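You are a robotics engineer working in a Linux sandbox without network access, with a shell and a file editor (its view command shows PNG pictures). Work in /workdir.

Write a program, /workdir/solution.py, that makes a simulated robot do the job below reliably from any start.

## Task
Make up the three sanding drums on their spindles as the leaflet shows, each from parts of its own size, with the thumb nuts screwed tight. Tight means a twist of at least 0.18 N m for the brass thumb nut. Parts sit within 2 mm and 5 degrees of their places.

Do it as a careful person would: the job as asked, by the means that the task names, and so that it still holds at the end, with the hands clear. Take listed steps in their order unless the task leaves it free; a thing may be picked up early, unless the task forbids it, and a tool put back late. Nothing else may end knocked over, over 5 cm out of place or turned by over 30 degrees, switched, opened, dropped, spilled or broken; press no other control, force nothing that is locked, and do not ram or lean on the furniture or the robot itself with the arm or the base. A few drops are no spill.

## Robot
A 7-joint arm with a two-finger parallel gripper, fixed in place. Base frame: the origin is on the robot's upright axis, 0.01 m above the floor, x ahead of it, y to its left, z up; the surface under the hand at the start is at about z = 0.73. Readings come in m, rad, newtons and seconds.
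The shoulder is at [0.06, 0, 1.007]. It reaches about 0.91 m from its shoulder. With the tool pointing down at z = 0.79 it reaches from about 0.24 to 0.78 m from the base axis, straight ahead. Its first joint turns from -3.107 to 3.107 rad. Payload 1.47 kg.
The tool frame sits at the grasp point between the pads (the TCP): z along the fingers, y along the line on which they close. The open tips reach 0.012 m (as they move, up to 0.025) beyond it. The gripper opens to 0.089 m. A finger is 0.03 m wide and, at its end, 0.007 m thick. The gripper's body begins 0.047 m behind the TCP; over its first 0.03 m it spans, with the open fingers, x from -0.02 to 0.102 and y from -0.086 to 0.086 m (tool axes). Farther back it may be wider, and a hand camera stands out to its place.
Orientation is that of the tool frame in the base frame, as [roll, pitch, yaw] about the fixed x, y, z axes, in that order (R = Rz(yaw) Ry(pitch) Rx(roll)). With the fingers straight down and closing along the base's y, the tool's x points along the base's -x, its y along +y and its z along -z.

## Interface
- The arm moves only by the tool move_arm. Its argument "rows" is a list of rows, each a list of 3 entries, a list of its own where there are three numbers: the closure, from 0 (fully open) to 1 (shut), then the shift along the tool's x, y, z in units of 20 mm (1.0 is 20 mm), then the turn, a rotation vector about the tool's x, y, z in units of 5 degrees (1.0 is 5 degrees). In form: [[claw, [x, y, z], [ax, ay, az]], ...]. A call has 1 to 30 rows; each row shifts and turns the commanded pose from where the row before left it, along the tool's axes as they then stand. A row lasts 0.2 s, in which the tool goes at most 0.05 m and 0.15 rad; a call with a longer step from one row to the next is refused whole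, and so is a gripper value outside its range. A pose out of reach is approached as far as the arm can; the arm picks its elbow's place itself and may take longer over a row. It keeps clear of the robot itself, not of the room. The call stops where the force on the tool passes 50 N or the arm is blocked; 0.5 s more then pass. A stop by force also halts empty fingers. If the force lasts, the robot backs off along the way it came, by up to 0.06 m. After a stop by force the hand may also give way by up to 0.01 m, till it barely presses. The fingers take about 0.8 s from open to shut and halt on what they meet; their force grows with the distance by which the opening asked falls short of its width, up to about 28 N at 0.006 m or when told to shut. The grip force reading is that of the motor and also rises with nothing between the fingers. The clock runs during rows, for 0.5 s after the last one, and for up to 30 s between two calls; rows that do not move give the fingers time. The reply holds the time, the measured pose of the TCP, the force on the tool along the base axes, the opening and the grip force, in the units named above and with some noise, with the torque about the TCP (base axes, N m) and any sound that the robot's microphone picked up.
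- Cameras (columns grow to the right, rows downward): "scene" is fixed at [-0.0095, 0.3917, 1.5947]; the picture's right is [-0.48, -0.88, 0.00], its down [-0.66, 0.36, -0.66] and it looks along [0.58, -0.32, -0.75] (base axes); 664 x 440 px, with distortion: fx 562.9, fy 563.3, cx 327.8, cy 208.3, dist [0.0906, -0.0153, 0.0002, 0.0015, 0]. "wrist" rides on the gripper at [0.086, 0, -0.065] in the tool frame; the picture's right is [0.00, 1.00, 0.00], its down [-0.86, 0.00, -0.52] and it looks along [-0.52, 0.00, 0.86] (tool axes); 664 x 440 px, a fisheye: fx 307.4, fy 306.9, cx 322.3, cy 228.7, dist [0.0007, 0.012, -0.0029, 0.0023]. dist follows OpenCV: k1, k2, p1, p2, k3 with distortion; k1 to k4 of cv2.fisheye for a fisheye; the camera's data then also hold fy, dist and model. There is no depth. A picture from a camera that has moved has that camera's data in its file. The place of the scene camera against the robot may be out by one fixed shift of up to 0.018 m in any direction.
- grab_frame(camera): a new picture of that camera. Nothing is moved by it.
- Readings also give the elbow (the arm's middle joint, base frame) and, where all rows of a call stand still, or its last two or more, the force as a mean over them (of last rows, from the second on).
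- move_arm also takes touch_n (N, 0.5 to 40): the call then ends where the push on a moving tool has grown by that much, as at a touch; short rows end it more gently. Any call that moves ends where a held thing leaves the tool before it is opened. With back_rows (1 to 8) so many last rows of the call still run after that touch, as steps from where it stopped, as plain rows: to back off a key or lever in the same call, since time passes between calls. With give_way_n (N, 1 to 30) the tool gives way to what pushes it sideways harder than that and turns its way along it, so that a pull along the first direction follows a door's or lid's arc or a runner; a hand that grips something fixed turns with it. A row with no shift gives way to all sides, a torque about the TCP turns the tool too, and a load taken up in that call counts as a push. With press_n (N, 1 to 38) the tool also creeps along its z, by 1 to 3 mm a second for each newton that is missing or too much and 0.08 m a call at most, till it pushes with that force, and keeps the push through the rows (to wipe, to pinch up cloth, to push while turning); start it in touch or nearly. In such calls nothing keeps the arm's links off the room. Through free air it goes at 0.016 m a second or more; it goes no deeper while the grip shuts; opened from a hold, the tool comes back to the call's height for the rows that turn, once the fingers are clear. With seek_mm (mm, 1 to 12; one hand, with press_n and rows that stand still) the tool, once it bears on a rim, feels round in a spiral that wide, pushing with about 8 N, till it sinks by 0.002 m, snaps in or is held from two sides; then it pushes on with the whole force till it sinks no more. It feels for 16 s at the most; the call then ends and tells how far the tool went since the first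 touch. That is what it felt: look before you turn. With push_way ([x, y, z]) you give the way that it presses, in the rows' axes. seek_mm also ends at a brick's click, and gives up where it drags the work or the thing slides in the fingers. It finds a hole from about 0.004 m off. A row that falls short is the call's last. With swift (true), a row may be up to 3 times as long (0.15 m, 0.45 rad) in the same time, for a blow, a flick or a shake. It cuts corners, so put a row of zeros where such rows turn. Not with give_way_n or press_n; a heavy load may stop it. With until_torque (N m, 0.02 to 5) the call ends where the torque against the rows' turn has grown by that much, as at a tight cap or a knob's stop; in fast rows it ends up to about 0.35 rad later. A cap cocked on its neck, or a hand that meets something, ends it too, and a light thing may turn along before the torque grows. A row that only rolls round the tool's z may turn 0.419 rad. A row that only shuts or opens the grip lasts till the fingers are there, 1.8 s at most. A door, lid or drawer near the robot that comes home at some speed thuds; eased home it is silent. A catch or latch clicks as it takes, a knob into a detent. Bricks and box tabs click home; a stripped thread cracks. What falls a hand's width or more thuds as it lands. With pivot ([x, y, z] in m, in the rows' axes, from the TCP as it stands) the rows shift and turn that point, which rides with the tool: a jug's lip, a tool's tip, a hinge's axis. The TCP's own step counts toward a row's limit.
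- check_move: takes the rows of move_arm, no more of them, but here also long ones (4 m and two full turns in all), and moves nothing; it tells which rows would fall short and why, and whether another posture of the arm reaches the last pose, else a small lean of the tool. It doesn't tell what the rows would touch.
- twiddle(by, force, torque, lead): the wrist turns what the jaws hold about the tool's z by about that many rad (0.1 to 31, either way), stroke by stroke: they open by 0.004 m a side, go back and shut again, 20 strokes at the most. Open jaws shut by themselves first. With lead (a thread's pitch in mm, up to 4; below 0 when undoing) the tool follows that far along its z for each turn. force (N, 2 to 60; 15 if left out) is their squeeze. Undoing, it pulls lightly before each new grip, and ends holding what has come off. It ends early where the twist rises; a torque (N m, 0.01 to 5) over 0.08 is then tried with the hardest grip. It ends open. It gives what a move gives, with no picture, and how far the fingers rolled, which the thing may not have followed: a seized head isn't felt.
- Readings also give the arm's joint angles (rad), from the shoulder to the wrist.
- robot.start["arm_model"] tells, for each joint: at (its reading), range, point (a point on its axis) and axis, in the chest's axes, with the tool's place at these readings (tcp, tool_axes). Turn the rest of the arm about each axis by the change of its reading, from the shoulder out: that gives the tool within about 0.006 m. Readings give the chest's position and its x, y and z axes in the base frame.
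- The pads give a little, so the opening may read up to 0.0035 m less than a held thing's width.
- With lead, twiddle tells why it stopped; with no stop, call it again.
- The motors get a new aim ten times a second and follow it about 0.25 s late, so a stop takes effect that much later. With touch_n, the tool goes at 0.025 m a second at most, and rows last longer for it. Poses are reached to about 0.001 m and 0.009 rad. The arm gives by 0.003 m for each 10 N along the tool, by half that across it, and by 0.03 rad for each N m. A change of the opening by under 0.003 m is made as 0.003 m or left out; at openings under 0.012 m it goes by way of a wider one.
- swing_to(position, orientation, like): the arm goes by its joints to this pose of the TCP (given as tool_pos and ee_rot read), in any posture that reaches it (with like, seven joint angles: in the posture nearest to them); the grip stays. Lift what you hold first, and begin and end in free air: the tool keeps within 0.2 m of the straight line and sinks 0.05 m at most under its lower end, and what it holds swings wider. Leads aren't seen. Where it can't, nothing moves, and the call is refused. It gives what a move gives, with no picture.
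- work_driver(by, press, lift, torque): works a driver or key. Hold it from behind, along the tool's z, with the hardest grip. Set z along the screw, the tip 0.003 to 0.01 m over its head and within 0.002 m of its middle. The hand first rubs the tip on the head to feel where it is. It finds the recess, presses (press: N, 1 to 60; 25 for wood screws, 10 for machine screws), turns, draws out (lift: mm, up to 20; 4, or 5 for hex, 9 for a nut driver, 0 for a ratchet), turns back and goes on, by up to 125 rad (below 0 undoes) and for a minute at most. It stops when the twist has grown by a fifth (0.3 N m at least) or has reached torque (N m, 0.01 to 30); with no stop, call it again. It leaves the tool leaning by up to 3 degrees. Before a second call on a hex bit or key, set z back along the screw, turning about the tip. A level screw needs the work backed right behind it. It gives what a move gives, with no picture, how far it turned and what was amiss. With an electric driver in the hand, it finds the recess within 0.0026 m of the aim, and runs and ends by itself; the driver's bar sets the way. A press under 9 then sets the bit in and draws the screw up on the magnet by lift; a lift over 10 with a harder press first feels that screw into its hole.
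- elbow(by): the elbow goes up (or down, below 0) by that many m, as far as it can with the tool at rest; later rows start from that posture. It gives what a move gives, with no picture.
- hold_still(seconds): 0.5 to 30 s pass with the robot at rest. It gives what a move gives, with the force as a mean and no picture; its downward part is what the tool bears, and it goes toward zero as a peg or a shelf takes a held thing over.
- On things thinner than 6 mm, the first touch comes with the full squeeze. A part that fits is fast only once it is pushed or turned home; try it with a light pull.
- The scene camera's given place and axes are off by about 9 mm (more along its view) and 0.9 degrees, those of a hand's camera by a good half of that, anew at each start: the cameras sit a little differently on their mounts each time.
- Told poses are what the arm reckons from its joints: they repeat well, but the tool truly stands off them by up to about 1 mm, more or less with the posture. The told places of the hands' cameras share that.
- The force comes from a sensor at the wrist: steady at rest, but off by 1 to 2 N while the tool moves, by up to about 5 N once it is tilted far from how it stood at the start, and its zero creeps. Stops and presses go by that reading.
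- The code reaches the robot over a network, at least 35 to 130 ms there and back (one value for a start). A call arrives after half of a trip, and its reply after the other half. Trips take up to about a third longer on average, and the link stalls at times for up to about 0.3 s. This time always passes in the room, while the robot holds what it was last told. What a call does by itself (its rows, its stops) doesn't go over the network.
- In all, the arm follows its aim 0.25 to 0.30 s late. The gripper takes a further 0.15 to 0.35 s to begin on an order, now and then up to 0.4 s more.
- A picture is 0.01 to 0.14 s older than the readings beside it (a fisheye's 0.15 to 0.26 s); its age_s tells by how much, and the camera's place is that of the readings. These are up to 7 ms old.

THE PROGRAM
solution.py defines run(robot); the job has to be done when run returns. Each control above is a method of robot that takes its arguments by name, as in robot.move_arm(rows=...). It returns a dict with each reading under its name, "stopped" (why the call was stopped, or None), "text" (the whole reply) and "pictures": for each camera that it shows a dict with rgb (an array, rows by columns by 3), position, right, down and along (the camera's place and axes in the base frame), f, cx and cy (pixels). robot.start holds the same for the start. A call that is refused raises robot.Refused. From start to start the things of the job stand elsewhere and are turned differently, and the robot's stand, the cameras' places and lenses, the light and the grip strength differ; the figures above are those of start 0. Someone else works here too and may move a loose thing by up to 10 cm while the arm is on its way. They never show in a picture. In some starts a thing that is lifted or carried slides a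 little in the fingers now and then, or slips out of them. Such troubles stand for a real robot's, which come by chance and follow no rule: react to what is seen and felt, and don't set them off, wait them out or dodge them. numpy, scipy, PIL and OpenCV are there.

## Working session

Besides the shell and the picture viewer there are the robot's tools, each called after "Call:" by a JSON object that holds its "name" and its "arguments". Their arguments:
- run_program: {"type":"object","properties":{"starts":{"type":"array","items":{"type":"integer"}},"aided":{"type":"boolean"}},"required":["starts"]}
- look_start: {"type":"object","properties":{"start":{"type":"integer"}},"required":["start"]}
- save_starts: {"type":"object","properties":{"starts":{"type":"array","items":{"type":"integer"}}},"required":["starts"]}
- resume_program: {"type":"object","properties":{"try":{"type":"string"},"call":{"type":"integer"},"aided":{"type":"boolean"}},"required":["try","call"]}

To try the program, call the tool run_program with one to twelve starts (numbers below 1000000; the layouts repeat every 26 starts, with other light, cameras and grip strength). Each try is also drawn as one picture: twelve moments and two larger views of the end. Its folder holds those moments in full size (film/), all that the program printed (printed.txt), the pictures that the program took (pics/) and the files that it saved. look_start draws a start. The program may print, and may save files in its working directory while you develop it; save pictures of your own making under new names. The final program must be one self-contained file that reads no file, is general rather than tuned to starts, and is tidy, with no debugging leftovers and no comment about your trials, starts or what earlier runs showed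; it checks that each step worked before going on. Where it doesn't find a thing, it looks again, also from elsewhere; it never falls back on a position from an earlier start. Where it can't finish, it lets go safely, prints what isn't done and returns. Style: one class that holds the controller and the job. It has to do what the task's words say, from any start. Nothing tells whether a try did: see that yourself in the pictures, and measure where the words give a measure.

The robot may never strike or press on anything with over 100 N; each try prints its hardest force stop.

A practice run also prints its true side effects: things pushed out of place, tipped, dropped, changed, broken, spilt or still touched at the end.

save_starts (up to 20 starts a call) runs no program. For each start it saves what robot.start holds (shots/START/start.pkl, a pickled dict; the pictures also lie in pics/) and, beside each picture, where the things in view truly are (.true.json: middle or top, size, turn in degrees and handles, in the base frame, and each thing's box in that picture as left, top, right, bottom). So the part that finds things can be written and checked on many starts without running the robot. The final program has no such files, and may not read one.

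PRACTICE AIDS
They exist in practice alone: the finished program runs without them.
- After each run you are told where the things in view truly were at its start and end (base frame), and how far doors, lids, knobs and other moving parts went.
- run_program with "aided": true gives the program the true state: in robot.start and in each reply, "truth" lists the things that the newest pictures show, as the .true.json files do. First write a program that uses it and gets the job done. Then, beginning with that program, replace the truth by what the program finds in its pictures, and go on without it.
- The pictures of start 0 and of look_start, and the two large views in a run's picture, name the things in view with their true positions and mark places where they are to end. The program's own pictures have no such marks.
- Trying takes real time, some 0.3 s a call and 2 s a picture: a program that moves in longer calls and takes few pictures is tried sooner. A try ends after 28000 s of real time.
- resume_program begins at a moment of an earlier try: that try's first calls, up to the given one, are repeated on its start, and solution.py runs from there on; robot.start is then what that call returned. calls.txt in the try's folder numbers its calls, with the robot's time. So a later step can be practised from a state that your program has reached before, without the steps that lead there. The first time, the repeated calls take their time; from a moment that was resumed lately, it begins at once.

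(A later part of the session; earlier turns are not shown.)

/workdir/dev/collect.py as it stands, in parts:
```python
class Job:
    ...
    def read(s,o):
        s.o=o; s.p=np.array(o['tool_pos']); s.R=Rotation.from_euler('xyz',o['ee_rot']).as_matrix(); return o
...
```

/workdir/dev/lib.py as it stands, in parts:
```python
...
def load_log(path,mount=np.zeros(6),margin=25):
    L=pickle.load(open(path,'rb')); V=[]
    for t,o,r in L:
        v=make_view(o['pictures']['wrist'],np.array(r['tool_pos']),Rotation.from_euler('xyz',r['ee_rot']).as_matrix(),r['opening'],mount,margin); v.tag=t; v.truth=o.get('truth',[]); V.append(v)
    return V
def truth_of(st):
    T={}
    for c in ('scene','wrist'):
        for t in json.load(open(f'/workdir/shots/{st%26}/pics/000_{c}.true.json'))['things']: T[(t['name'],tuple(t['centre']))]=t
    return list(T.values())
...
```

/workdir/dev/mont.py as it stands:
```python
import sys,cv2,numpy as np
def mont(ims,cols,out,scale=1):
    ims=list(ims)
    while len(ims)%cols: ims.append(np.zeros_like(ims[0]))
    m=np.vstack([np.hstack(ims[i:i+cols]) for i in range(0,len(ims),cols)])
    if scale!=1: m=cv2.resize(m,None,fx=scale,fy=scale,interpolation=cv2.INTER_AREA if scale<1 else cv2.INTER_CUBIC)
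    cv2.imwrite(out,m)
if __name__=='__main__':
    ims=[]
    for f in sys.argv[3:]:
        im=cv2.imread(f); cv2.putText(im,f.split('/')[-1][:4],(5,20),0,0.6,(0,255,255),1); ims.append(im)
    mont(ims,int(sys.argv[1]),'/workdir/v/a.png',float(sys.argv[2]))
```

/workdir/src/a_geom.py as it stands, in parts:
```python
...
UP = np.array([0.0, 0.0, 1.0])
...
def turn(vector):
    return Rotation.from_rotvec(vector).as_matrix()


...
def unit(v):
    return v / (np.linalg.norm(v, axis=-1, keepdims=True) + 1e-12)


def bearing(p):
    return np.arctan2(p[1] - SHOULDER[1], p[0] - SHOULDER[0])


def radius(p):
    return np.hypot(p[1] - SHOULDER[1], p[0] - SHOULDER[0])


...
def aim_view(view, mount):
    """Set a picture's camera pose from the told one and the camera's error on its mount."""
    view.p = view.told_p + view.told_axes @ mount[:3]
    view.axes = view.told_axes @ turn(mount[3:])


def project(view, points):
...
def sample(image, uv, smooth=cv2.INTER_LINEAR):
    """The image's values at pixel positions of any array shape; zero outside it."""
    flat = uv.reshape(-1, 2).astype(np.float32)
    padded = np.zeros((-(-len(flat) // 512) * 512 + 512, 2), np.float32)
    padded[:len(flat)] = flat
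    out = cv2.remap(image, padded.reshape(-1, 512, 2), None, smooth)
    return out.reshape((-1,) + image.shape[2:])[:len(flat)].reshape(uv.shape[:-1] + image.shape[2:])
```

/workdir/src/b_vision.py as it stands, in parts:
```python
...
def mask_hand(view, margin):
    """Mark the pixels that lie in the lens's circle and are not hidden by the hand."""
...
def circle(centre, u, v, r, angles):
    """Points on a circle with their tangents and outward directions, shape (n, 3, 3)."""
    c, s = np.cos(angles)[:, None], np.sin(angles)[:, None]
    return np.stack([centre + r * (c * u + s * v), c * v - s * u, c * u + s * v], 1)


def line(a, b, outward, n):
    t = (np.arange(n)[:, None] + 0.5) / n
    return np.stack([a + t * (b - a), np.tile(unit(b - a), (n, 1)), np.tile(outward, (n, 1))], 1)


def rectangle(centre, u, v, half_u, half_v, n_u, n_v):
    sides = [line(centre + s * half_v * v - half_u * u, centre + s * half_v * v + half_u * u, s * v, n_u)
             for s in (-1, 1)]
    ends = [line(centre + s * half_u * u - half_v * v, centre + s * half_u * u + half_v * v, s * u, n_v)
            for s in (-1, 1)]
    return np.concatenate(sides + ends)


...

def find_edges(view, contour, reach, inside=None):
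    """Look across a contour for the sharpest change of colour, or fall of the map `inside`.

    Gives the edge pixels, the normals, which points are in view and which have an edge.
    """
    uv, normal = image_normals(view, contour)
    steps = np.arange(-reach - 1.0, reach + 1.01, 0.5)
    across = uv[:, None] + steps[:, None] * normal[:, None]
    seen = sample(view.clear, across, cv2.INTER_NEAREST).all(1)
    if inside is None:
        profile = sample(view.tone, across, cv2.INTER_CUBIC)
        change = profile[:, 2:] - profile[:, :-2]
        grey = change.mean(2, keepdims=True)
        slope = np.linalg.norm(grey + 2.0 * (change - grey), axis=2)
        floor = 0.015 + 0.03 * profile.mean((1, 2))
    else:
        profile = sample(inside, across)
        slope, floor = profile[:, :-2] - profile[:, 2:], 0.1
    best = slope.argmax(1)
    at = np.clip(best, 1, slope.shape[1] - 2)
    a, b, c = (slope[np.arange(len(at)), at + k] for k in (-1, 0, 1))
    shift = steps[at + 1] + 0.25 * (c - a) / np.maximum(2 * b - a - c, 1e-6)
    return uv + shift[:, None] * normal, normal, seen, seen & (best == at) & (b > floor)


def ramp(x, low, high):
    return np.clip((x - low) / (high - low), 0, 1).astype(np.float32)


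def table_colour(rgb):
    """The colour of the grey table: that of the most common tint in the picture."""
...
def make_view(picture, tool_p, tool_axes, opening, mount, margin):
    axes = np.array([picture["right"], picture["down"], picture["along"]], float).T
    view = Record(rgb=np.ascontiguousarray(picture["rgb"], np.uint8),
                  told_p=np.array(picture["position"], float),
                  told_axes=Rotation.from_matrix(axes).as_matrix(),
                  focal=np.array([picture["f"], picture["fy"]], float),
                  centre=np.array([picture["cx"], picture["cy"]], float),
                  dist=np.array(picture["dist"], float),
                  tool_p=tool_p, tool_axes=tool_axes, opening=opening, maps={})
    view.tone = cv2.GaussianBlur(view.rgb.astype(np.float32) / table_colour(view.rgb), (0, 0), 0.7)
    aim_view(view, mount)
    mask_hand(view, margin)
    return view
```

View /workdir/v/a.png

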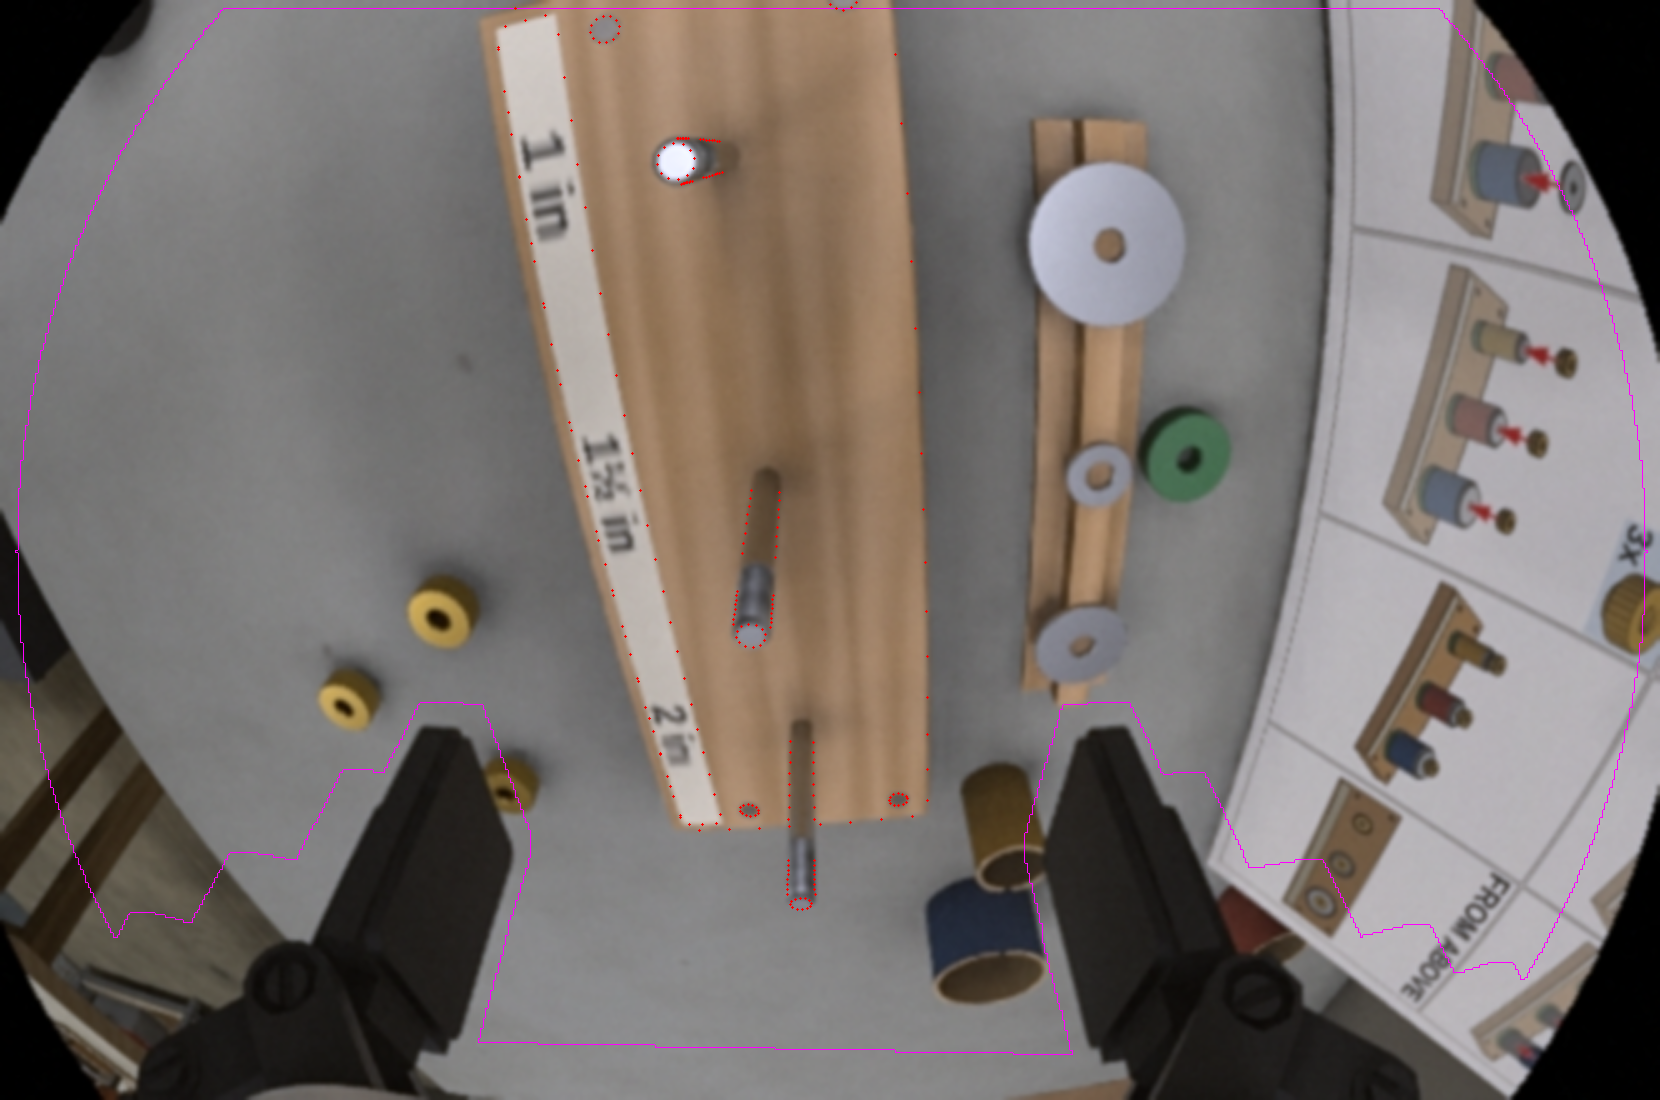

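```bash
cd /workdir; cat > src/c_board.py <<'EOF'


def robust_fit(residual, x, prior, sigma, scale, rounds=3):
    """Gauss-Newton on pixel residuals with soft rejection of outliers and a prior on x."""
    for _ in range(rounds):
        r = residual(x)
        jacobian = np.stack([(residual(x + step) - r) / 1e-6 for step in np.eye(len(x)) * 1e-6], 1)
        weight = 1 / (1 + (r / scale) ** 2) ** 2 / 0.5 ** 2
        normal = jacobian.T @ (jacobian * weight[:, None]) + np.diag(sigma ** -2.0)
        x = x - np.linalg.solve(normal, jacobian.T @ (weight * r) + (x - prior) / sigma ** 2)
    return x


def plane_grid(centre, half, step):
    """Points of a level square around `centre`; rows run along x and columns along y."""
    g = np.arange(-round(half / step), round(half / step) + 1) * step
    return centre + np.stack(np.meshgrid(g, g, [0.0], indexing="ij"), -1)[:, :, 0]


def board_frame(pose):
    """Origin (on top, in line with the spindles) and axes (x to the large end, y to the back)."""
    return np.array(pose[:3]), turn([0, 0, pose[3]])


def board_contour(eye, rim_only):
    """Edges of the board in its own frame, as seen from `eye`: rim, label, screws, spindles."""
    x, y, z = np.eye(3)
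    edges = [rectangle(BOARD_MIDDLE * y, x, y, *BOARD_HALF, 16, 8)]
    if rim_only:
        return edges[0]
    edges.append(rectangle(-0.04515 * y, x, y, 0.1403, 0.0081, 24, 3))
    angles = np.arange(10) * np.pi / 5
    edges += [circle(a * x + b * y, x, y, 0.0036, angles) for a in (-0.133, 0.133) for b in (0.0329, -0.0251)]
    for foot in np.outer(SPINDLE_X, x):
        across = np.cross(z, unit((eye - foot) * [1, 1, 0]))
        edges += [line(foot + s * SPINDLE_RADIUS + 0.006 * z, foot + s * SPINDLE_RADIUS + 0.072 * z, s, 12)
                  for s in (across, -across)]
        edges.append(circle(foot + SPINDLE_HEIGHT * z, x, y, 0.00295, angles))
    return np.concatenate(edges)


def placed(contour, origin, axes):
    out = contour @ axes.T
    out[:, 0] += origin
    return out


def spot_board(view, height):
    """The best match of a wooden board with a label along its front: score and pose."""
    step = 0.004
    grid = plane_grid(np.array([view.p[0], view.p[1], height]), 0.5, step)
    uv = project(view, grid)
    wood = (2 * sample(likeness(view, "wood"), uv) - 1) * sample(view.clear, uv)
    patch = plane_grid(np.zeros(3), 0.18, step)
    best = (-1.0, None)
    for yaw in np.radians(np.arange(-200, 20, 2.0)):
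        local = patch @ turn([0, 0, yaw])
        x, y = np.abs(local[..., 0]), local[..., 1]
        outside = np.maximum(x - BOARD_HALF[0], np.abs(y - BOARD_MIDDLE) - BOARD_HALF[1])
        top = (outside < 0) & (y > -0.037)
        around = (outside > 0) & (outside < 0.016) | (x < 0.14) & (np.abs(y + 0.045) < 0.008)
        kernel = (top / top.sum() - around / around.sum()).astype(np.float32) / 2
        score = cv2.filter2D(wood, -1, kernel, borderType=cv2.BORDER_CONSTANT)
        at = np.unravel_index(score.argmax(), score.shape)
        if score[at] > best[0]:
            best = (score[at], np.append(grid[at], yaw))
    return best


def calibrate(views, pose):
    """Fit the board's pose and the camera's error on its mount to many pictures of the board."""
    x = prior = np.concatenate([pose, np.zeros(6 + 3 * len(views))])
    sigma = np.concatenate([[0.05, 0.05, 0.02, 0.2], [0.005] * 3, [0.01] * 3, [0.0002] * (3 * len(views))])
    for reach, rim_only in ((14, True), (10, True), (6, True), (3, False), (3, False), (2, False), (2, False)):
        found = []
        for k, view in enumerate(views):
            aim_view(view, x[4:10])
            origin, axes = board_frame(x)
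            contour = board_contour((view.p - origin) @ axes, rim_only)
            if rim_only:
                facing = (contour[:, 2] * ((view.p - origin) @ axes - contour[:, 0])).sum(1) > 0
                contour[facing, 0, 2] -= BOARD_HEIGHT
            uv, normal, seen, good = find_edges(view, placed(contour, origin + x[10 + 3 * k:13 + 3 * k], axes),
                                                reach, likeness(view, "wood") if rim_only else None)
            found.append((contour[good, 0], uv[good], normal[good], seen.sum()))

        def residual(x):
            origin, axes = board_frame(x)
            errors = []
            for view, (points, uv, normal, _), sway in zip(views, found, x[10:].reshape(-1, 3)):
                aim_view(view, x[4:10])
                errors.append(((project(view, origin + sway + points @ axes.T) - uv) * normal).sum(1))
            return np.concatenate(errors)

        x = robust_fit(residual, x, prior, sigma, reach * (0.7 if rim_only else 0.3))
    agreement = (np.abs(residual(x)) < 0.5).sum() / max(sum(f[3] for f in found), 1)
    return x[:4], x[4:10], agreement
EOF
cat > src/a_geom2.py <<'EOF'


BOARD_HALF, BOARD_MIDDLE, BOARD_HEIGHT = (0.1441, 0.051), -0.0068, 0.022
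SPINDLE_X, SPINDLE_RADIUS, SPINDLE_HEIGHT = (-0.095, -0.005, 0.090), 0.0039, 0.0746
EOF
cat > src/d_like.py <<'EOF'


def likeness(view, stuff):
    """A map from 0 to 1 of how much each pixel looks like that stuff."""
    if not view.maps:
        r, g, b = np.moveaxis(np.log(view.tone + 0.06), 2, 0)
        view.maps["wood"] = ramp(r - b, 0.2, 0.4) * ramp(r - g, 0.0, 0.1)
    return view.maps[stuff]
EOF
python3 - <<'EOF'
exec(open('/workdir/dev/lib.py').read())
import time
for i in range(26):
    d=pickle.load(open(f'/workdir/shots/{i}/start.pkl','rb'))
    v=make_view(d['pictures']['wrist'],np.array(d['tool_pos']),Rotation.from_euler('xyz',d['ee_rot']).as_matrix(),d['opening'],np.zeros(6),20)
    s,p=spot_board(v,0.762); w=[t for t in truth_of(i) if 'washer' in t['name']]; o,A=board_frame(p)
    P=np.array([(np.array(t['centre'])-o)@A for t in truth_of(i) if 'spacer' not in t['name']])
    print(i,'%.2f'%s,'rel yaw %.0f'%np.degrees(p[3]+np.pi/2-bearing(p)),'r %.2f'%radius(p),[((np.array(t['centre'])-o)@A*1000)[:2].round().astype(int).tolist() for t in sorted(w,key=lambda t:t['name'])],P.min(0)[:2].round(2),P.max(0)[:2].round(2),table_colour(v.rgb))
S={}
for st in (10,12,24):
    V=load_log(f'/workdir/runs/006_start{st}/log.pkl',margin=20); t=time.time()
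    s,p=spot_board(V[0],0.762); s2,p2=spot_board(V[-4],0.762)
    pose,m,ag=calibrate(V,p2); print(s,p,s2,p2,pose,m*1000,ag,time.time()-t)
    for v in V:
        aim_view(v,m); mask_hand(v,3)
        for t in truth_of(st):
            c=np.array(t['centre']); r=t['size'][1]/2; h=t['size'][2]; e=unit((v.p-c)*[1,1,0])
            if np.linalg.norm(v.p-c)>0.55: continue
            for nm,P in (('top',circle(c+h/2*UP,e,np.cross(UP,e),(r+0.005)/2,np.arange(12)*0.52)[:,0]),('side',circle(c,e,np.cross(UP,e),r,np.linspace(-0.9,0.9,9))[:,0])):
                if nm=='side' and (np.linalg.norm((v.p-c)[:2])<0.12 or h<0.01): continue
                uv=project(v,P); ok=sample(v.clear,uv)>0
                key=(t['name'] if 'sleeve' in t['name'] else t['name'].split()[-1])+' '+nm
                S.setdefault(key,[]).append(sample(v.tone,uv)[ok])
        o,A=board_frame(pose)
        for key,P in (('wood',o+np.random.uniform(-1,1,(30,3))*[0.12,0.03,0]@A.T),):
            uv=project(v,P); ok=sample(v.clear,uv)>0; S.setdefault(key,[]).append(sample(v.tone,uv)[ok])
for k,x in S.items():
    x=np.concatenate(x); l=np.log(x+0.06); q=lambda a:np.percentile(a,[5,50,95]).round(2)
    print('%-28s'%k,'lum',q(x.mean(1)),'r-g',q(l[:,0]-l[:,1]),'g-b',q(l[:,1]-l[:,2]))
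EOF
```

```text
0 0.56 rel yaw -32 r 0.76 [[-249, -649], [-251, -506], [-250, -578]] [-0.34 -0.94] [ 0.07 -0.22] [114. 110.  95.]
1 0.77 rel yaw -9 r 0.58 [[-62, 94], [66, 95], [8, 95]] [-0.34 -0.21] [0.43 0.11] [140. 133. 120.]
2 0.54 rel yaw -26 r 0.82 [[-259, -658], [-260, -523], [-260, -592]] [-0.32 -0.97] [ 0.05 -0.31] [119. 111.  92.]
3 0.72 rel yaw 5 r 0.59 [[-67, 103], [53, 103], [7, 101]] [-0.32 -0.24] [0.42 0.13] [114. 110. 100.]
4 0.50 rel yaw -5 r 0.56 [[-84, 96], [60, 103], [-3, 100]] [-0.37 -0.25] [0.36 0.2 ] [117. 117. 105.]
5 0.72 rel yaw -5 r 0.56 [[-91, 107], [55, 109], [-11, 108]] [-0.37 -0.15] [0.39 0.13] [102.  99.  87.]
6 0.75 rel yaw 2 r 0.53 [[-71, 94], [64, 94], [-1, 94]] [-0.41 -0.18] [0.28 0.17] [111. 109.  96.]
7 0.59 rel yaw -10 r 0.57 [[-72, 105], [71, 100], [3, 102]] [-0.33 -0.19] [0.36 0.19] [135. 134. 122.]
8 0.69 rel yaw -2 r 0.59 [[-57, 97], [78, 96], [13, 96]] [-0.34 -0.21] [0.34 0.22] [105. 106.  97.]
9 0.43 rel yaw -4 r 0.57 [[-52, 108], [83, 105], [19, 107]] [-0.39 -0.18] [0.42 0.13] [120. 109.  90.]
10 0.56 rel yaw 6 r 0.53 [[-57, 107], [78, 109], [13, 107]] [-0.36 -0.2 ] [0.29 0.25] [123. 117. 105.]
11 0.71 rel yaw -7 r 0.56 [[-68, 96], [74, 96], [9, 96]] [-0.33 -0.19] [0.37 0.1 ] [113. 123. 113.]
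12 0.76 rel yaw 11 r 0.54 [[-68, 103], [67, 102], [22, 103]] [-0.36 -0.21] [0.43 0.24] [121. 119. 107.]
13 0.53 rel yaw -7 r 0.53 [[-64, 107], [71, 110], [6, 108]] [-0.35 -0.21] [0.32 0.23] [118. 115. 101.]
14 0.82 rel yaw 0 r 0.51 [[-74, 109], [59, 110], [-5, 108]] [-0.35 -0.11] [0.36 0.16] [102. 104.  99.]
15 0.55 rel yaw -37 r 0.65 [[-254, -676], [-255, -552], [-256, -605]] [-0.38 -0.96] [ 0.08 -0.21] [134. 127. 110.]
16 0.71 rel yaw 5 r 0.56 [[-55, 96], [83, 96], [15, 97]] [-0.32 -0.18] [0.37 0.17] [114. 114. 103.]
17 0.73 rel yaw 0 r 0.55 [[-67, 105], [77, 104], [3, 105]] [-0.37 -0.19] [0.35 0.22] [122. 116. 103.]
18 0.76 rel yaw -3 r 0.54 [[-72, 102], [63, 102], [-2, 102]] [-0.32 -0.26] [0.37 0.19] [132. 126. 109.]
19 0.59 rel yaw -8 r 0.59 [[-68, 98], [54, 94], [2, 96]] [-0.26 -0.25] [0.33 0.11] [127. 122. 108.]
20 0.71 rel yaw -5 r 0.59 [[-70, 95], [49, 96], [0, 95]] [-0.39 -0.18] [0.33 0.18] [122. 121. 107.]
21 0.73 rel yaw -10 r 0.57 [[-63, 100], [53, 102], [6, 101]] [-0.3  -0.18] [0.31 0.16] [121. 118. 104.]
22 0.55 rel yaw -8 r 0.60 [[-84, 103], [55, 103], [-13, 103]] [-0.38 -0.27] [0.39 0.14] [115. 136. 141.]
23 0.49 rel yaw 66 r 0.80 [[-787, 363], [-652, 362], [-715, 362]] [-1.11  0.1 ] [-0.3   0.41] [128. 123. 107.]
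24 0.69 rel yaw 5 r 0.62 [[-70, 94], [77, 92], [1, 94]] [-0.31 -0.19] [0.4  0.13] [126. 122. 107.]
25 0.76 rel yaw 5 r 0.53 [[-64, 104], [62, 105], [6, 105]] [-0.36 -0.2 ] [0.37 0.16] [117. 115. 100.]
0.82117474 [ 0.6037 -0.0062  0.762  -1.4661] 0.8449517 [ 0.6036 -0.0014  0.762  -1.4661] [ 0.6    -0.0125  0.7587 -1.4568] [ 5.8474 -0.7974 -1.8659 -7.9382  0.2594  7.7771] 0.8072407045009785 1.4024827480316162
0.7831743 [ 0.5756 -0.1815  0.762  -1.7453] 0.8109583 [ 0.5735 -0.1847  0.762  -1.7453] [ 0.5664 -0.1892  0.768  -1.7647] [ 6.0671  3.235  -3.8728 -6.8421  0.2203  6.1125] 0.787948633519921 1.3873438835144043
0.7553102 [ 0.4072 -0.5058  0.762  -2.4784] 0.76224065 [ 0.4045 -0.5137  0.762  -2.4784] [ 0.3954 -0.5138  0.7689 -2.4878] [1.2523 2.1712 0.6683 1.3898 6.6092 8.628 ] 0.7837188344848303 1.40391206741333
flange top                   lum [0.57 0.69 0.9 ] r-g [-0.44 -0.36 -0.22] g-b [0.11 0.24 0.3 ]
drum top                     lum [0.35 0.41 0.52] r-g [0.   0.02 0.04] g-b [-0.06 -0.04 -0.01]
drum side                    lum [0.17 0.21 0.27] r-g [0.02 0.05 0.08] g-b [0.01 0.05 0.09]
small sanding sleeve top     lum [0.2  0.31 0.5 ] r-g [0.08 0.19 0.25] g-b [0.12 0.3  0.38]
washer top                   lum [0.95 1.29 2.06] r-g [-0.02 -0.01  0.01] g-b [-0.09 -0.07 -0.04]
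large sanding sleeve top     lum [0.29 0.39 0.56] r-g [0.01 0.17 0.21] g-b [-0.01  0.26  0.3 ]
large sanding sleeve side    lum [0.25 0.33 0.39] r-g [-0.17 -0.14 -0.1 ] g-b [-0.28 -0.26 -0.2 ]
nut top                      lum [0.6  0.97 1.78] r-g [0.13 0.18 0.2 ] g-b [0.41 0.55 0.64]
nut side                     lum [0.42 0.53 0.66] r-g [0.06 0.12 0.18] g-b [0.14 0.29 0.53]
wood                         lum [0.72 1.01 1.17] r-g [0.18 0.19 0.21] g-b [0.19 0.22 0.27]
small sanding sleeve side    lum [0.35 0.42 0.49] r-g [0.19 0.22 0.25] g-b [0.4  0.54 0.58]
medium sanding sleeve top    lum [0.2  0.32 0.51] r-g [0.01 0.18 0.23] g-b [-0.    0.25  0.3 ]
medium sanding sleeve side   lum [0.21 0.34 0.7 ] r-g [0.14 0.51 0.55] g-b [0.1  0.14 0.24]
spacer top                   lum [0.7  0.93 1.89] r-g [-0.02 -0.01  0.01] g-b [-0.08 -0.05 -0.01]
spacer side                  lum [0.51 0.59 0.69] r-g [-0.01  0.01  0.03] g-b [-0.    0.01  0.02]
```

```bash
cd /workdir; cat > src/d_like.py <<'EOF'


def likeness(view, stuff):
    """A map from 0 to 1 of how much each pixel looks like that stuff."""
    if stuff not in view.maps:
        r, g, b = np.moveaxis(np.log(view.tone + 0.06), 2, 0)
        red, yellow, light = r - g, g - b, view.tone.mean(2)
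        view.maps[stuff] = {
            "wood": lambda: ramp(red + yellow, 0.2, 0.35) * ramp(red, 0.0, 0.1),
            "green": lambda: ramp(-red, 0.07, 0.16) * ramp(yellow, -0.05, 0.03),
            "rubber": lambda: (ramp(light, 0.68, 0.42) * (0.5 + 0.5 * ramp(light, 0.5, 0.28))
                               * ramp(np.hypot(red - 0.03, yellow), 0.22, 0.13)),
            "yellow": lambda: ramp(yellow, 0.3, 0.42) * ramp(red, -0.08, 0.0),
            "red": lambda: ramp(red, 0.27, 0.38) * ramp(red - yellow, 0.05, 0.15),
            "blue": lambda: ramp(-red - yellow, 0.12, 0.24) * ramp(-yellow, 0.04, 0.12),
            "steel": lambda: ramp(-yellow, 0.015, 0.045) * ramp(light, 0.5, 0.65),
            "table": lambda: ramp(np.hypot(red, yellow), 0.07, 0.04) * ramp(light, 0.55, 0.7),
        }[stuff]()
    return view.maps[stuff]
EOF
cat > src/e_parts.py <<'EOF'


def facing(eye, centres, axes, r):
    """Frames of cylinders turned to the eye: the axis, the side that faces it, the third
    direction, and half the angle of the wall that is in sight."""
    to_eye = eye - centres
    axes = axes * np.where((to_eye * axes).sum(-1, keepdims=True) < 0, -1, 1)
    aside = to_eye - (to_eye * axes).sum(-1, keepdims=True) * axes
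    half = np.arccos(np.minimum(r / (np.linalg.norm(aside, axis=-1) + 1e-9), 1))
    return axes, unit(aside), np.cross(axes, unit(aside)), half


def colour_score(view, kind, centres, axes):
    """For many poses of a part: how well it fills a patch of its colour, and how much that counts."""
    a, u, v, half = (q[:, None] for q in facing(view.p, centres, axes, kind.r))
    centres = centres[:, None]
    sight = unit(view.p - centres)
    pad = 0.001 + 2 * np.linalg.norm(view.p - centres, axis=2, keepdims=True) / view.focal[0]

    def spokes(angles):
        return np.cos(angles)[..., None] * u + np.sin(angles)[..., None] * v

    def mean_at(points, weights):
        uv = project(view, points)
        seen = weights * sample(view.clear, uv, cv2.INTER_NEAREST)
        total = seen.sum(1) + 1e-12
        return (seen * sample(likeness(view, kind.stuff), uv)).sum(1) / total, total

    fan = spokes(half * np.linspace(-0.7, 0.7, 5))
    round_about = spokes((np.arange(12)[None] + 0.5) * np.pi / 6)
    steep = np.abs((sight * a).sum(2))
    wall = 2 * kind.r * kind.h * np.sqrt(1 - np.minimum(steep, 1) ** 2) * np.sin(half)
    face = np.pi * kind.r ** 2 * steep
    points = [centres + kind.r * fan + z * kind.h * a for z in (-0.38, 0, 0.38)]
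    weights = [np.repeat(wall / 15, 15, 1)]
    if kind.name != "sleeve":
        points.append(centres + kind.h / 2 * a + (0.65 * kind.r + 0.35 * kind.bore) * round_about)
        weights.append(np.repeat(face / 12, 12, 1))
    inside, area = mean_at(np.concatenate(points, 1), np.concatenate(weights, 1))
    near = (round_about * u).sum(2, keepdims=True) > np.cos(half)[..., None]
    rim = centres + kind.r * round_about + np.where(near, -0.5, 0.5) * kind.h * a
    outward = unit(np.cross(np.cross(a, round_about), sight))
    around = [rim + pad * outward] + [centres + s * (kind.r + pad) * v + z * kind.h * a
                                      for s in (-1, 1) for z in (-0.2, 0.2)]
    outside, _ = mean_at(np.concatenate(around, 1), 1.0)
    shown = wall if kind.name == "sleeve" else wall + face
    return inside - outside, ramp(area / (shown[:, 0] + 1e-9), 0.3, 0.7) * ramp(shown / (wall + face), 0.1, 0.3)[:, 0]


def joint_score(views, kind, centres, axes):
    """The colour score over several pictures; near ones count most."""
    total = count = 0
    for view in views:
        score, weight = colour_score(view, kind, centres, axes)
        weight = weight * unit(view.p - centres)[:, 2] ** (4 if len(views) > 1 else 0)
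        total, count = total + score * weight, count + weight
    return total / (count + 0.05)


def part_contour(eye, kind, centre, axis):
    """The edges of a part that an eye sees: near face, its hole, the wall's sides and far rim."""
    a, u, v, half = facing(eye, centre, axis, kind.r)
    top, foot = centre + kind.h / 2 * a, centre - kind.h / 2 * a
    edges = [circle(top, u, v, kind.r, np.linspace(half, 2 * np.pi - half, 32))]
    if kind.name != "sleeve":
        edges.append(circle(top, u, v, kind.bore, np.linspace(-1.7, 1.7, 10) if kind.name == "washer"
                            else np.arange(16) * np.pi / 8))
    wall = kind.h * np.linalg.norm(np.cross(unit(eye - centre), a)) / np.linalg.norm(eye - centre)
    if half > 0:
        edges.append(circle(foot, u, v, kind.r, np.linspace(-half, half, 24)))
    if half > 0 and wall > 0.02:
        side = [np.cos(half) * u + s * np.sin(half) * v for s in (-1, 1)]
        edges += [line(foot + kind.r * s, top + kind.r * s, s, int(1 + kind.h / 0.004)) for s in side]
        edges.append(circle(top, u, v, kind.r, np.linspace(-0.7 * half, 0.7 * half, 12)))
    return np.concatenate(edges)


def fit_part(views, kind, centre, axis, give, frame=np.eye(3), reaches=(4, 3, 2)):
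    """Fit a part's pose to its edges; `give` is the doubt about its shift and turn in `frame`.

    Gives the centre, the axis and the share of its outline that lies on edges.
    """
    x = np.zeros(6)
    for reach in reaches:
        found = []
        origin, axes = centre + frame @ x[:3], turn(frame @ x[3:])
        for view in views:
            contour = part_contour((view.p - origin) @ axes, kind, np.zeros(3), axis)
            uv, normal, seen, good = find_edges(view, placed(contour, origin, axes), reach)
            found.append((view, contour[good, 0], uv[good], normal[good], seen.sum()))

        def residual(x):
            origin, axes = centre + frame @ x[:3], turn(frame @ x[3:])
            return np.concatenate([((project(view, origin + points @ axes.T) - uv) * normal).sum(1)
                                   for view, points, uv, normal, _ in found])

        x = robust_fit(residual, x, np.zeros(6), np.maximum(give, 1e-6), 0.4 * reach)
    agreement = (np.abs(residual(x)) < 0.8).sum() / max(sum(f[4] for f in found), 30)
    return centre + frame @ x[:3], turn(frame @ x[3:]) @ axis, agreement


def search_part(views, kind, centres, axes, count):
    """The best matches of a part among the given poses, each refined by its edges."""
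    vote = count_seen = 0
    for view in views:
        uv = project(view, centres + kind.r * unit((view.p - centres) * [1, 1, 0]) * 0.7)
        seen = sample(view.clear, uv, cv2.INTER_NEAREST)
        near = cv2.dilate(likeness(view, kind.stuff), np.ones((5, 5), np.uint8))
        vote, count_seen = vote + seen * sample(near, uv), count_seen + seen
    centres = centres[vote > 0.3 * np.maximum(count_seen, 1)]
    if not len(centres):
        return []
    centres, axes = np.repeat(centres, len(axes), 0), np.tile(axes, (len(centres), 1))
    scores = joint_score(views, kind, centres, axes)
    matches = []
    while len(matches) < count and scores.max() > 0.25:
        centre, axis = centres[scores.argmax()], axes[scores.argmax()]
        scores[np.linalg.norm(centres - centre, axis=1) < 1.6 * kind.r] = -1
        fine = plane_grid(centre, 0.003, 0.00075).reshape(-1, 3)
        centre = fine[joint_score(views, kind, fine, axis[None]).argmax()]
        close = [v for v in views if sample(v.clear, project(v, centre), cv2.INTER_NEAREST)] or views
        close = sorted(close, key=lambda v: np.linalg.norm(v.p - centre))[:4]
        centre, axis, edges = fit_part(close, kind, centre, axis, np.array([0.003, 0.003, 0, 0, 0, 0.2]))
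        colour = joint_score(views, kind, centre[None], axis[None])[0]
        matches.append(Record(kind=kind, centre=centre, axis=axis, edges=edges, colour=colour,
                              score=edges + colour))
    return sorted(matches, key=lambda m: -m.score)
EOF
cat >> src/a_geom2.py <<'EOF'
RAIL_HEIGHT = 0.014
SIZES = ("small", "medium", "large")


def kinds(name, stuffs, radii, height, bores):
    return [Record(name=name, size=size, stuff=stuff, r=r, h=height, bore=bore)
            for size, stuff, r, bore in zip(SIZES, stuffs, radii, bores)]


FLANGES = kinds("flange", ["green"] * 3, (0.0147, 0.0210, 0.0274), 0.009, [0.0048] * 3)
DRUMS = kinds("drum", ["rubber"] * 3, (0.0127, 0.0190, 0.0254), 0.046, [0.0048] * 3)
SLEEVES = kinds("sleeve", ("yellow", "red", "blue"), (0.0149, 0.0212, 0.0276), 0.045, (0.0133, 0.0196, 0.0260))
WASHERS = kinds("washer", ["steel"] * 3, (0.0100, 0.0160, 0.0222), 0.003, [0.0048] * 3)
NUTS = kinds("nut", ["yellow"] * 3, [0.0128] * 3, 0.015, [0.0048] * 3)
EOF
cat > dev/t_parts.py <<'EOF'
exec(open('/workdir/dev/lib.py').read())
import time
def true_for(st,k): return [np.array(t['centre']) for t in truth_of(st) if k.name in t['name'] and (k.name=='nut' or k.size in t['name'])]
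for st in (10,12,24):
    V=load_log(f'/workdir/runs/006_start{st}/log.pkl',margin=20); t=time.time()
    s2,p2=spot_board(V[-4],0.762)
    pose,m,ag=calibrate(V,p2); z0=pose[2]-0.022; o,A=board_frame(pose)
    for v in V: aim_view(v,m); mask_hand(v,1)
    G=plane_grid(np.zeros(3),0.56,0.004).reshape(-1,3); G=G[np.abs(G[:,1])<0.38]@A.T+o
    for k in FLANGES+DRUMS+SLEEVES+WASHERS+NUTS[:1]:
        t=time.time()
        G[:,2]=z0+k.h/2+(RAIL_HEIGHT if k.name=='washer' else 0)
        M=search_part(V,k,G,UP[None],6); T=true_for(st,k)
        # free radius of each edge group
        c=M[0].centre; R={}
        for v in V:
            d=np.linalg.norm(v.p-c)
            if d>0.42: continue
            C=part_contour(v.p,k,c,UP); uv,n,seen,good=find_edges(v,C,2)
            e=((uv-project(v,C[:,0]))*n).sum(1); g=((project(v,C[:,0]+0.001*C[:,2])-project(v,C[:,0]))*n).sum(1)
            hole=np.linalg.norm((C[:,0]-c)[:,:2],axis=1)<k.r-0.001; top=C[:,0,2]>c[2]+k.h/2-1e-5
            for nm,sel in (('top',top&~hole),('low',~top),('hole',hole)): R.setdefault(nm,[]).extend((e/g)[sel&good])
        print(st,k.size[0],k.name,' '.join('[%.1f e%.2f c%.2f]'%(min(np.linalg.norm((m.centre-t_)[:2]) for t_ in T)*1000,m.edges,m.colour) for m in M[:len(T)+1]),{a:round(float(np.median(b)),2) for a,b in R.items() if b},'%.1fs'%(time.time()-t))
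EOF
python3 dev/t_parts.py
```

```text
10 s flange [0.4 e0.06 c0.96] [309.7 e0.26 c0.45] {'top': 0.76, 'low': 0.68, 'hole': -0.13} 0.3s
10 m flange [0.6 e0.87 c0.97] [311.1 e0.30 c0.74] {'top': 0.9, 'low': 0.68, 'hole': -0.34} 0.2s
10 l flange [0.9 e0.33 c0.97] [140.7 e0.25 c0.88] {'top': 1.08, 'low': 1.48, 'hole': 0.17} 0.2s
10 s drum [0.8 e0.59 c0.74] [234.2 e0.26 c0.51] {'top': -0.84, 'low': -0.6, 'hole': -0.43} 0.5s
10 m drum [0.9 e0.70 c0.85] [407.1 e0.26 c0.44] {'top': -0.82, 'low': -0.63, 'hole': -0.32} 0.3s
10 l drum [1.2 e0.78 c0.79] [409.8 e0.18 c0.48] {'top': -0.55, 'low': -0.25, 'hole': -0.57} 0.3s
10 s sleeve [0.5 e0.54 c0.59] [212.6 e0.14 c0.52] {'top': -2.06, 'low': -0.04} 0.4s
10 m sleeve [1.8 e0.42 c0.55] {'top': -1.32, 'low': -0.88} 0.3s
10 l sleeve [0.8 e0.44 c0.66] {'top': -1.67, 'low': -0.44} 0.3s
10 s washer [0.4 e0.78 c0.83] [466.6 e0.55 c0.44] {'top': 0.41, 'low': -0.26, 'hole': 0.13} 0.8s
10 m washer [0.6 e0.52 c0.94] [71.2 e0.23 c0.27] {'top': 0.57, 'low': 0.27, 'hole': 0.16} 0.6s
10 l washer [0.6 e0.39 c0.95] [134.7 e0.24 c0.67] {'top': 0.94, 'low': 0.44, 'hole': 0.05} 0.6s
10 s nut [0.9 e0.81 c0.76] [1.0 e0.69 c0.80] [0.1 e0.34 c0.80] [209.6 e0.21 c0.48] {'top': -0.75, 'low': -0.91, 'hole': -0.38} 0.3s
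12 s flange [1.0 e0.75 c0.95] [79.3 e0.19 c0.48] {'top': 0.42, 'low': 0.24, 'hole': -0.71} 0.4s
12 m flange [0.8 e0.30 c0.96] [82.9 e0.20 c0.73] {'top': 0.68, 'low': 0.63, 'hole': -0.6} 0.2s
12 l flange [0.5 e0.79 c0.97] [313.1 e0.23 c0.87] {'top': 1.17, 'hole': -0.19} 0.2s
12 s drum [1.0 e0.53 c0.65] [131.9 e0.18 c0.45] {'top': -0.92, 'low': -0.93, 'hole': -0.61} 0.4s
12 m drum [0.5 e0.59 c0.73] [230.9 e0.25 c0.44] {'top': -1.13, 'low': -0.66, 'hole': -0.74} 0.3s
12 l drum [0.1 e0.73 c0.68] [239.8 e0.05 c0.42] {'top': -0.67, 'low': -0.74, 'hole': -0.61} 0.3s
12 s sleeve [1.0 e0.38 c0.44] [149.1 e0.15 c0.43] {'top': -2.24, 'low': -0.51} 0.3s
12 m sleeve [0.9 e0.34 c0.51] {'top': -1.59, 'low': -0.23} 0.2s
12 l sleeve [1.2 e0.58 c0.48] {'top': -1.61, 'low': -0.86} 0.2s
12 s washer [1.1 e0.67 c0.81] [501.2 e0.40 c0.48] {'top': 0.38, 'low': -0.0, 'hole': 0.0} 0.7s
12 m washer [1.0 e0.38 c0.93] [132.1 e0.14 c0.34] {'top': 0.77, 'low': 0.47, 'hole': 0.02} 0.6s
12 l washer [0.7 e0.31 c0.91] [135.9 e0.21 c0.66] {'top': 0.94, 'low': 0.65, 'hole': -0.07} 0.5s
12 s nut [0.7 e0.82 c0.74] [0.7 e0.76 c0.73] [0.9 e0.69 c0.65] [125.7 e0.30 c0.54] {'top': -0.73, 'low': -0.91, 'hole': -0.7} 0.2s
24 s flange [1.0 e0.48 c0.91] [146.8 e0.21 c0.42] {'top': 0.84, 'low': -0.61, 'hole': 0.3} 0.3s
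24 m flange [0.2 e0.19 c0.96] [142.5 e0.15 c0.60] {'top': 0.86, 'low': 0.26, 'hole': -0.53} 0.2s
24 l flange [0.9 e0.25 c0.97] [238.4 e0.23 c0.87] {'top': 1.17, 'low': -0.06, 'hole': -0.28} 0.2s
24 s drum [0.5 e0.61 c0.72] [136.0 e0.29 c0.41] {'top': -1.05, 'low': -0.6, 'hole': -0.24} 0.4s
24 m drum [0.9 e0.79 c0.77] [132.5 e0.21 c0.39] {'top': -0.72, 'low': -0.55, 'hole': -0.41} 0.2s
24 l drum [0.6 e0.66 c0.80] [131.6 e0.24 c0.44] {'top': -0.89, 'low': -0.5, 'hole': -0.47} 0.2s
24 s sleeve [0.3 e0.61 c0.53] [113.1 e0.18 c0.35] {'top': -1.99, 'low': -0.47} 0.3s
24 m sleeve [0.4 e0.59 c0.80] {'top': -1.93, 'low': -0.26} 0.2s
24 l sleeve [0.7 e0.65 c0.69] {'top': -1.79, 'low': -0.46} 0.2s
24 s washer [0.6 e0.73 c0.79] [520.8 e0.45 c0.44] {'top': 0.3, 'low': -0.26, 'hole': 0.13} 0.7s
24 m washer [0.8 e0.53 c0.91] [149.1 e0.15 c0.39] {'top': 0.53, 'low': 0.37, 'hole': 0.23} 0.5s
24 l washer [0.4 e0.40 c0.94] [147.1 e0.23 c0.69] {'top': 0.8, 'low': 0.5, 'hole': 0.09} 0.5s
24 s nut [1.1 e0.77 c0.63] [0.8 e0.70 c0.56] [0.6 e0.53 c0.62] [108.0 e0.28 c0.58] {'top': -0.65, 'low': -1.35, 'hole': -0.36} 0.2s
```

```bash
cd /workdir; python3 - <<'EOF'
import re
def sub(f,a,b):
    s=open(f).read(); assert s.count(a)==1,(f,a,s.count(a)); open(f,'w').write(s.replace(a,b))
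sub('src/b_vision.py','''def find_edges(view, contour, reach, inside=None):
    """Look across a contour for the sharpest change of colour, or fall of the map `inside`.

''','''def find_edges(view, contour, reach, inside=None, brighter=None):
    """Look across a contour for the sharpest change of colour, or fall of the map `inside`.

    At the points marked in `brighter` only a rise in brightness outward counts.
''')
sub('src/b_vision.py','''        profile = sample(view.tone, across, cv2.INTER_CUBIC)
''','''        profile = sample(view.light, across, cv2.INTER_CUBIC)
''')
sub('src/b_vision.py','''        floor = 0.015 + 0.03 * profile.mean((1, 2))
''','''        floor = 0.006 + 0.08 * profile.mean((1, 2))
        if brighter is not None:
            slope[brighter] = np.sqrt(3) * grey[brighter, :, 0]
''')
sub('src/b_vision.py','''    view.tone = cv2.GaussianBlur(view.rgb.astype(np.float32) / table_colour(view.rgb), (0, 0), 0.7)
''','''    balanced = view.rgb.astype(np.float32) / table_colour(view.rgb)
    view.tone = cv2.GaussianBlur(balanced, (0, 0), 0.7)
    view.light = cv2.GaussianBlur(balanced ** 2.2, (0, 0), 0.7)
''')
s=open('src/e_parts.py').read()
a=s.index('def part_contour'); b=s.index('def fit_part')
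s=s[:a]+'''def part_contour(eye, kind, centre, axis):
    """The edges of a part that an eye sees, and which of them border on a sleeve's pale rim."""
    a, u, v, half = facing(eye, centre, axis, kind.r)
    top, foot = centre + kind.h / 2 * a, centre - kind.h / 2 * a
    near, far = np.linspace(-half, half, 24), np.linspace(half, 2 * np.pi - half, 32)
    wall = kind.h * np.linalg.norm(np.cross(unit(eye - centre), a)) / np.linalg.norm(eye - centre)
    edges, rim = [], []
    if kind.name == "sleeve":
        rim.append(circle(top, u, v, kind.bore, far))
    else:
        hole = np.linspace(-1.7, 1.7, 10) if kind.name == "washer" else np.arange(16) * np.pi / 8
        edges += [circle(top, u, v, kind.r, far), circle(top, u, v, kind.bore, hole)]
    if half > 0:
        edges.append(circle(foot, u, v, kind.r, near))
    if half > 0 and wall > 0.02:
        side = [np.cos(half) * u + s * np.sin(half) * v for s in (-1, 1)]
        edges += [line(foot + kind.r * s, top + kind.r * s, s, int(1 + kind.h / 0.004)) for s in side]
        if kind.name == "sleeve":
            rim.append(circle(top, u, v, kind.r, 0.8 * near) * [[1], [1], [-1]])
        else:
            edges.append(circle(top, u, v, kind.r, 0.7 * near[::2]))
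    contour = np.concatenate(rim + edges)
    return contour, np.arange(len(contour)) < sum(map(len, rim))


'''+s[b:]
s=s.replace("contour = part_contour((view.p","contour, rim = part_contour((view.p").replace("placed(contour, origin, axes), reach)","placed(contour, origin, axes), reach, brighter=rim)")
open('src/e_parts.py','w').write(s)
sub('src/a_geom2.py','(0.0147, 0.0210, 0.0274)','(0.0156, 0.0221, 0.0286)')
sub('src/a_geom2.py','(0.0100, 0.0160, 0.0222)','(0.0103, 0.0166, 0.0230)')
EOF
cat > dev/t_dims.py <<'EOF'
exec(open('/workdir/dev/lib.py').read())
R={}
for st in (10,12,24):
    V=load_log(f'/workdir/runs/006_start{st}/log.pkl',margin=20)
    s2,p2=spot_board(V[-4],0.762)
    pose,m,ag=calibrate(V,p2); z0=pose[2]-0.022; o,A=board_frame(pose); print(pose,m*1000,ag)
    for v in V: aim_view(v,m); mask_hand(v,1)
    G=plane_grid(np.zeros(3),0.56,0.004).reshape(-1,3); G=G[np.abs(G[:,1])<0.38]@A.T+o
    def meas(v,C,rim=None):
        uv,n,seen,good=find_edges(v,C,2,brighter=rim)
        e=((uv-project(v,C[:,0]))*n).sum(1); g=((project(v,C[:,0]+0.001*C[:,2])-project(v,C[:,0]))*n).sum(1)
        return e/g,good
    for v in V[-7:]:
        C=placed(board_contour((v.p-o)@A,False),o,A); e,good=meas(v,C); i=np.arange(len(C))
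        for nm,sel in (('hy',i<32),('hx',(i>=32)&(i<48)),('ly',(i>=48)&(i<96)),('lx',(i>=96)&(i<102)),('scr',(i>=102)&(i<142)),('sp',(i>=142)&((i-142)%34<24)),('tip',(i>=142)&((i-142)%34>=24))): R.setdefault('board',{}).setdefault(nm,[]).extend(e[sel&good])
    for k in FLANGES+DRUMS+SLEEVES+WASHERS+NUTS[:1]:
        G[:,2]=z0+k.h/2+(RAIL_HEIGHT if k.name=='washer' else 0)
        M=search_part(V,k,G,UP[None],6); c=M[0].centre; D=R.setdefault(k.size[0]+k.name,{}); D.setdefault('e',[]).append(M[0].edges)
        for v in V:
            if np.linalg.norm(v.p-c)>0.42: continue
            C,rim=part_contour(v.p,k,c,UP); e,good=meas(v,C,rim)
            hole=np.linalg.norm((C[:,0]-c)[:,:2],axis=1)<k.r-0.001; top=C[:,0,2]>c[2]+k.h/2-1e-5; foot=C[:,0,2]<c[2]-k.h/2+1e-5
            for nm,sel in (('top',top&~hole),('side',~top&~foot),('foot',foot),('hole',hole)): D.setdefault(nm,[]).extend(e[sel&good])
for k,D in R.items(): print(k,{a:round(float(np.median(b)),2) for a,b in D.items() if b})
EOF
python3 dev/t_dims.py
```

```text
[ 0.6    -0.0124  0.7586 -1.4569] [ 5.8236 -0.7719 -1.9014 -7.7808  0.3622  7.8389] 0.7857142857142857
[ 0.5664 -0.1892  0.7679 -1.7648] [ 6.0245  3.2243 -3.8349 -6.6167  0.3144  6.2944] 0.7586433980902206
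[ 0.3954 -0.5138  0.7689 -2.4878] [1.2313 2.1288 0.6231 1.2633 6.6872 8.6589] 0.7721671175232943
board {'hy': -0.29, 'hx': -0.23, 'ly': -0.12, 'lx': 0.07, 'scr': 0.21, 'sp': 0.1, 'tip': -0.04}
sflange {'e': 0.86, 'top': -0.01, 'side': 0.34, 'foot': -0.12, 'hole': 0.06}
mflange {'e': 0.96, 'top': -0.16, 'side': 0.14, 'foot': -0.22, 'hole': 0.0}
lflange {'e': 0.9, 'top': -0.1, 'side': -0.28, 'foot': -0.83, 'hole': 0.25}
sdrum {'e': 0.59, 'top': -0.84, 'side': 0.07, 'foot': -0.75, 'hole': 0.15}
mdrum {'e': 0.77, 'top': -0.62, 'side': 0.07, 'foot': -0.67, 'hole': -0.07}
ldrum {'e': 0.79, 'top': -0.45, 'side': 0.03, 'foot': -0.94, 'hole': -0.07}
ssleeve {'e': 0.94, 'top': -0.44, 'side': 0.05, 'foot': 0.01, 'hole': -0.09}
msleeve {'e': 0.78, 'top': -0.19, 'side': 0.13, 'foot': 0.01, 'hole': -0.0}
lsleeve {'e': 0.84, 'top': -0.41, 'side': -0.09, 'foot': -0.01, 'hole': -0.21}
swasher {'e': 0.84, 'top': -0.05, 'foot': -0.78, 'hole': 0.22}
mwasher {'e': 0.85, 'top': -0.05, 'foot': -0.57, 'hole': 0.28}
lwasher {'e': 0.86, 'top': -0.05, 'foot': -0.67, 'hole': 0.2}
snut {'e': 0.75, 'top': -0.57, 'side': -0.08, 'foot': -0.51, 'hole': 0.09}
```

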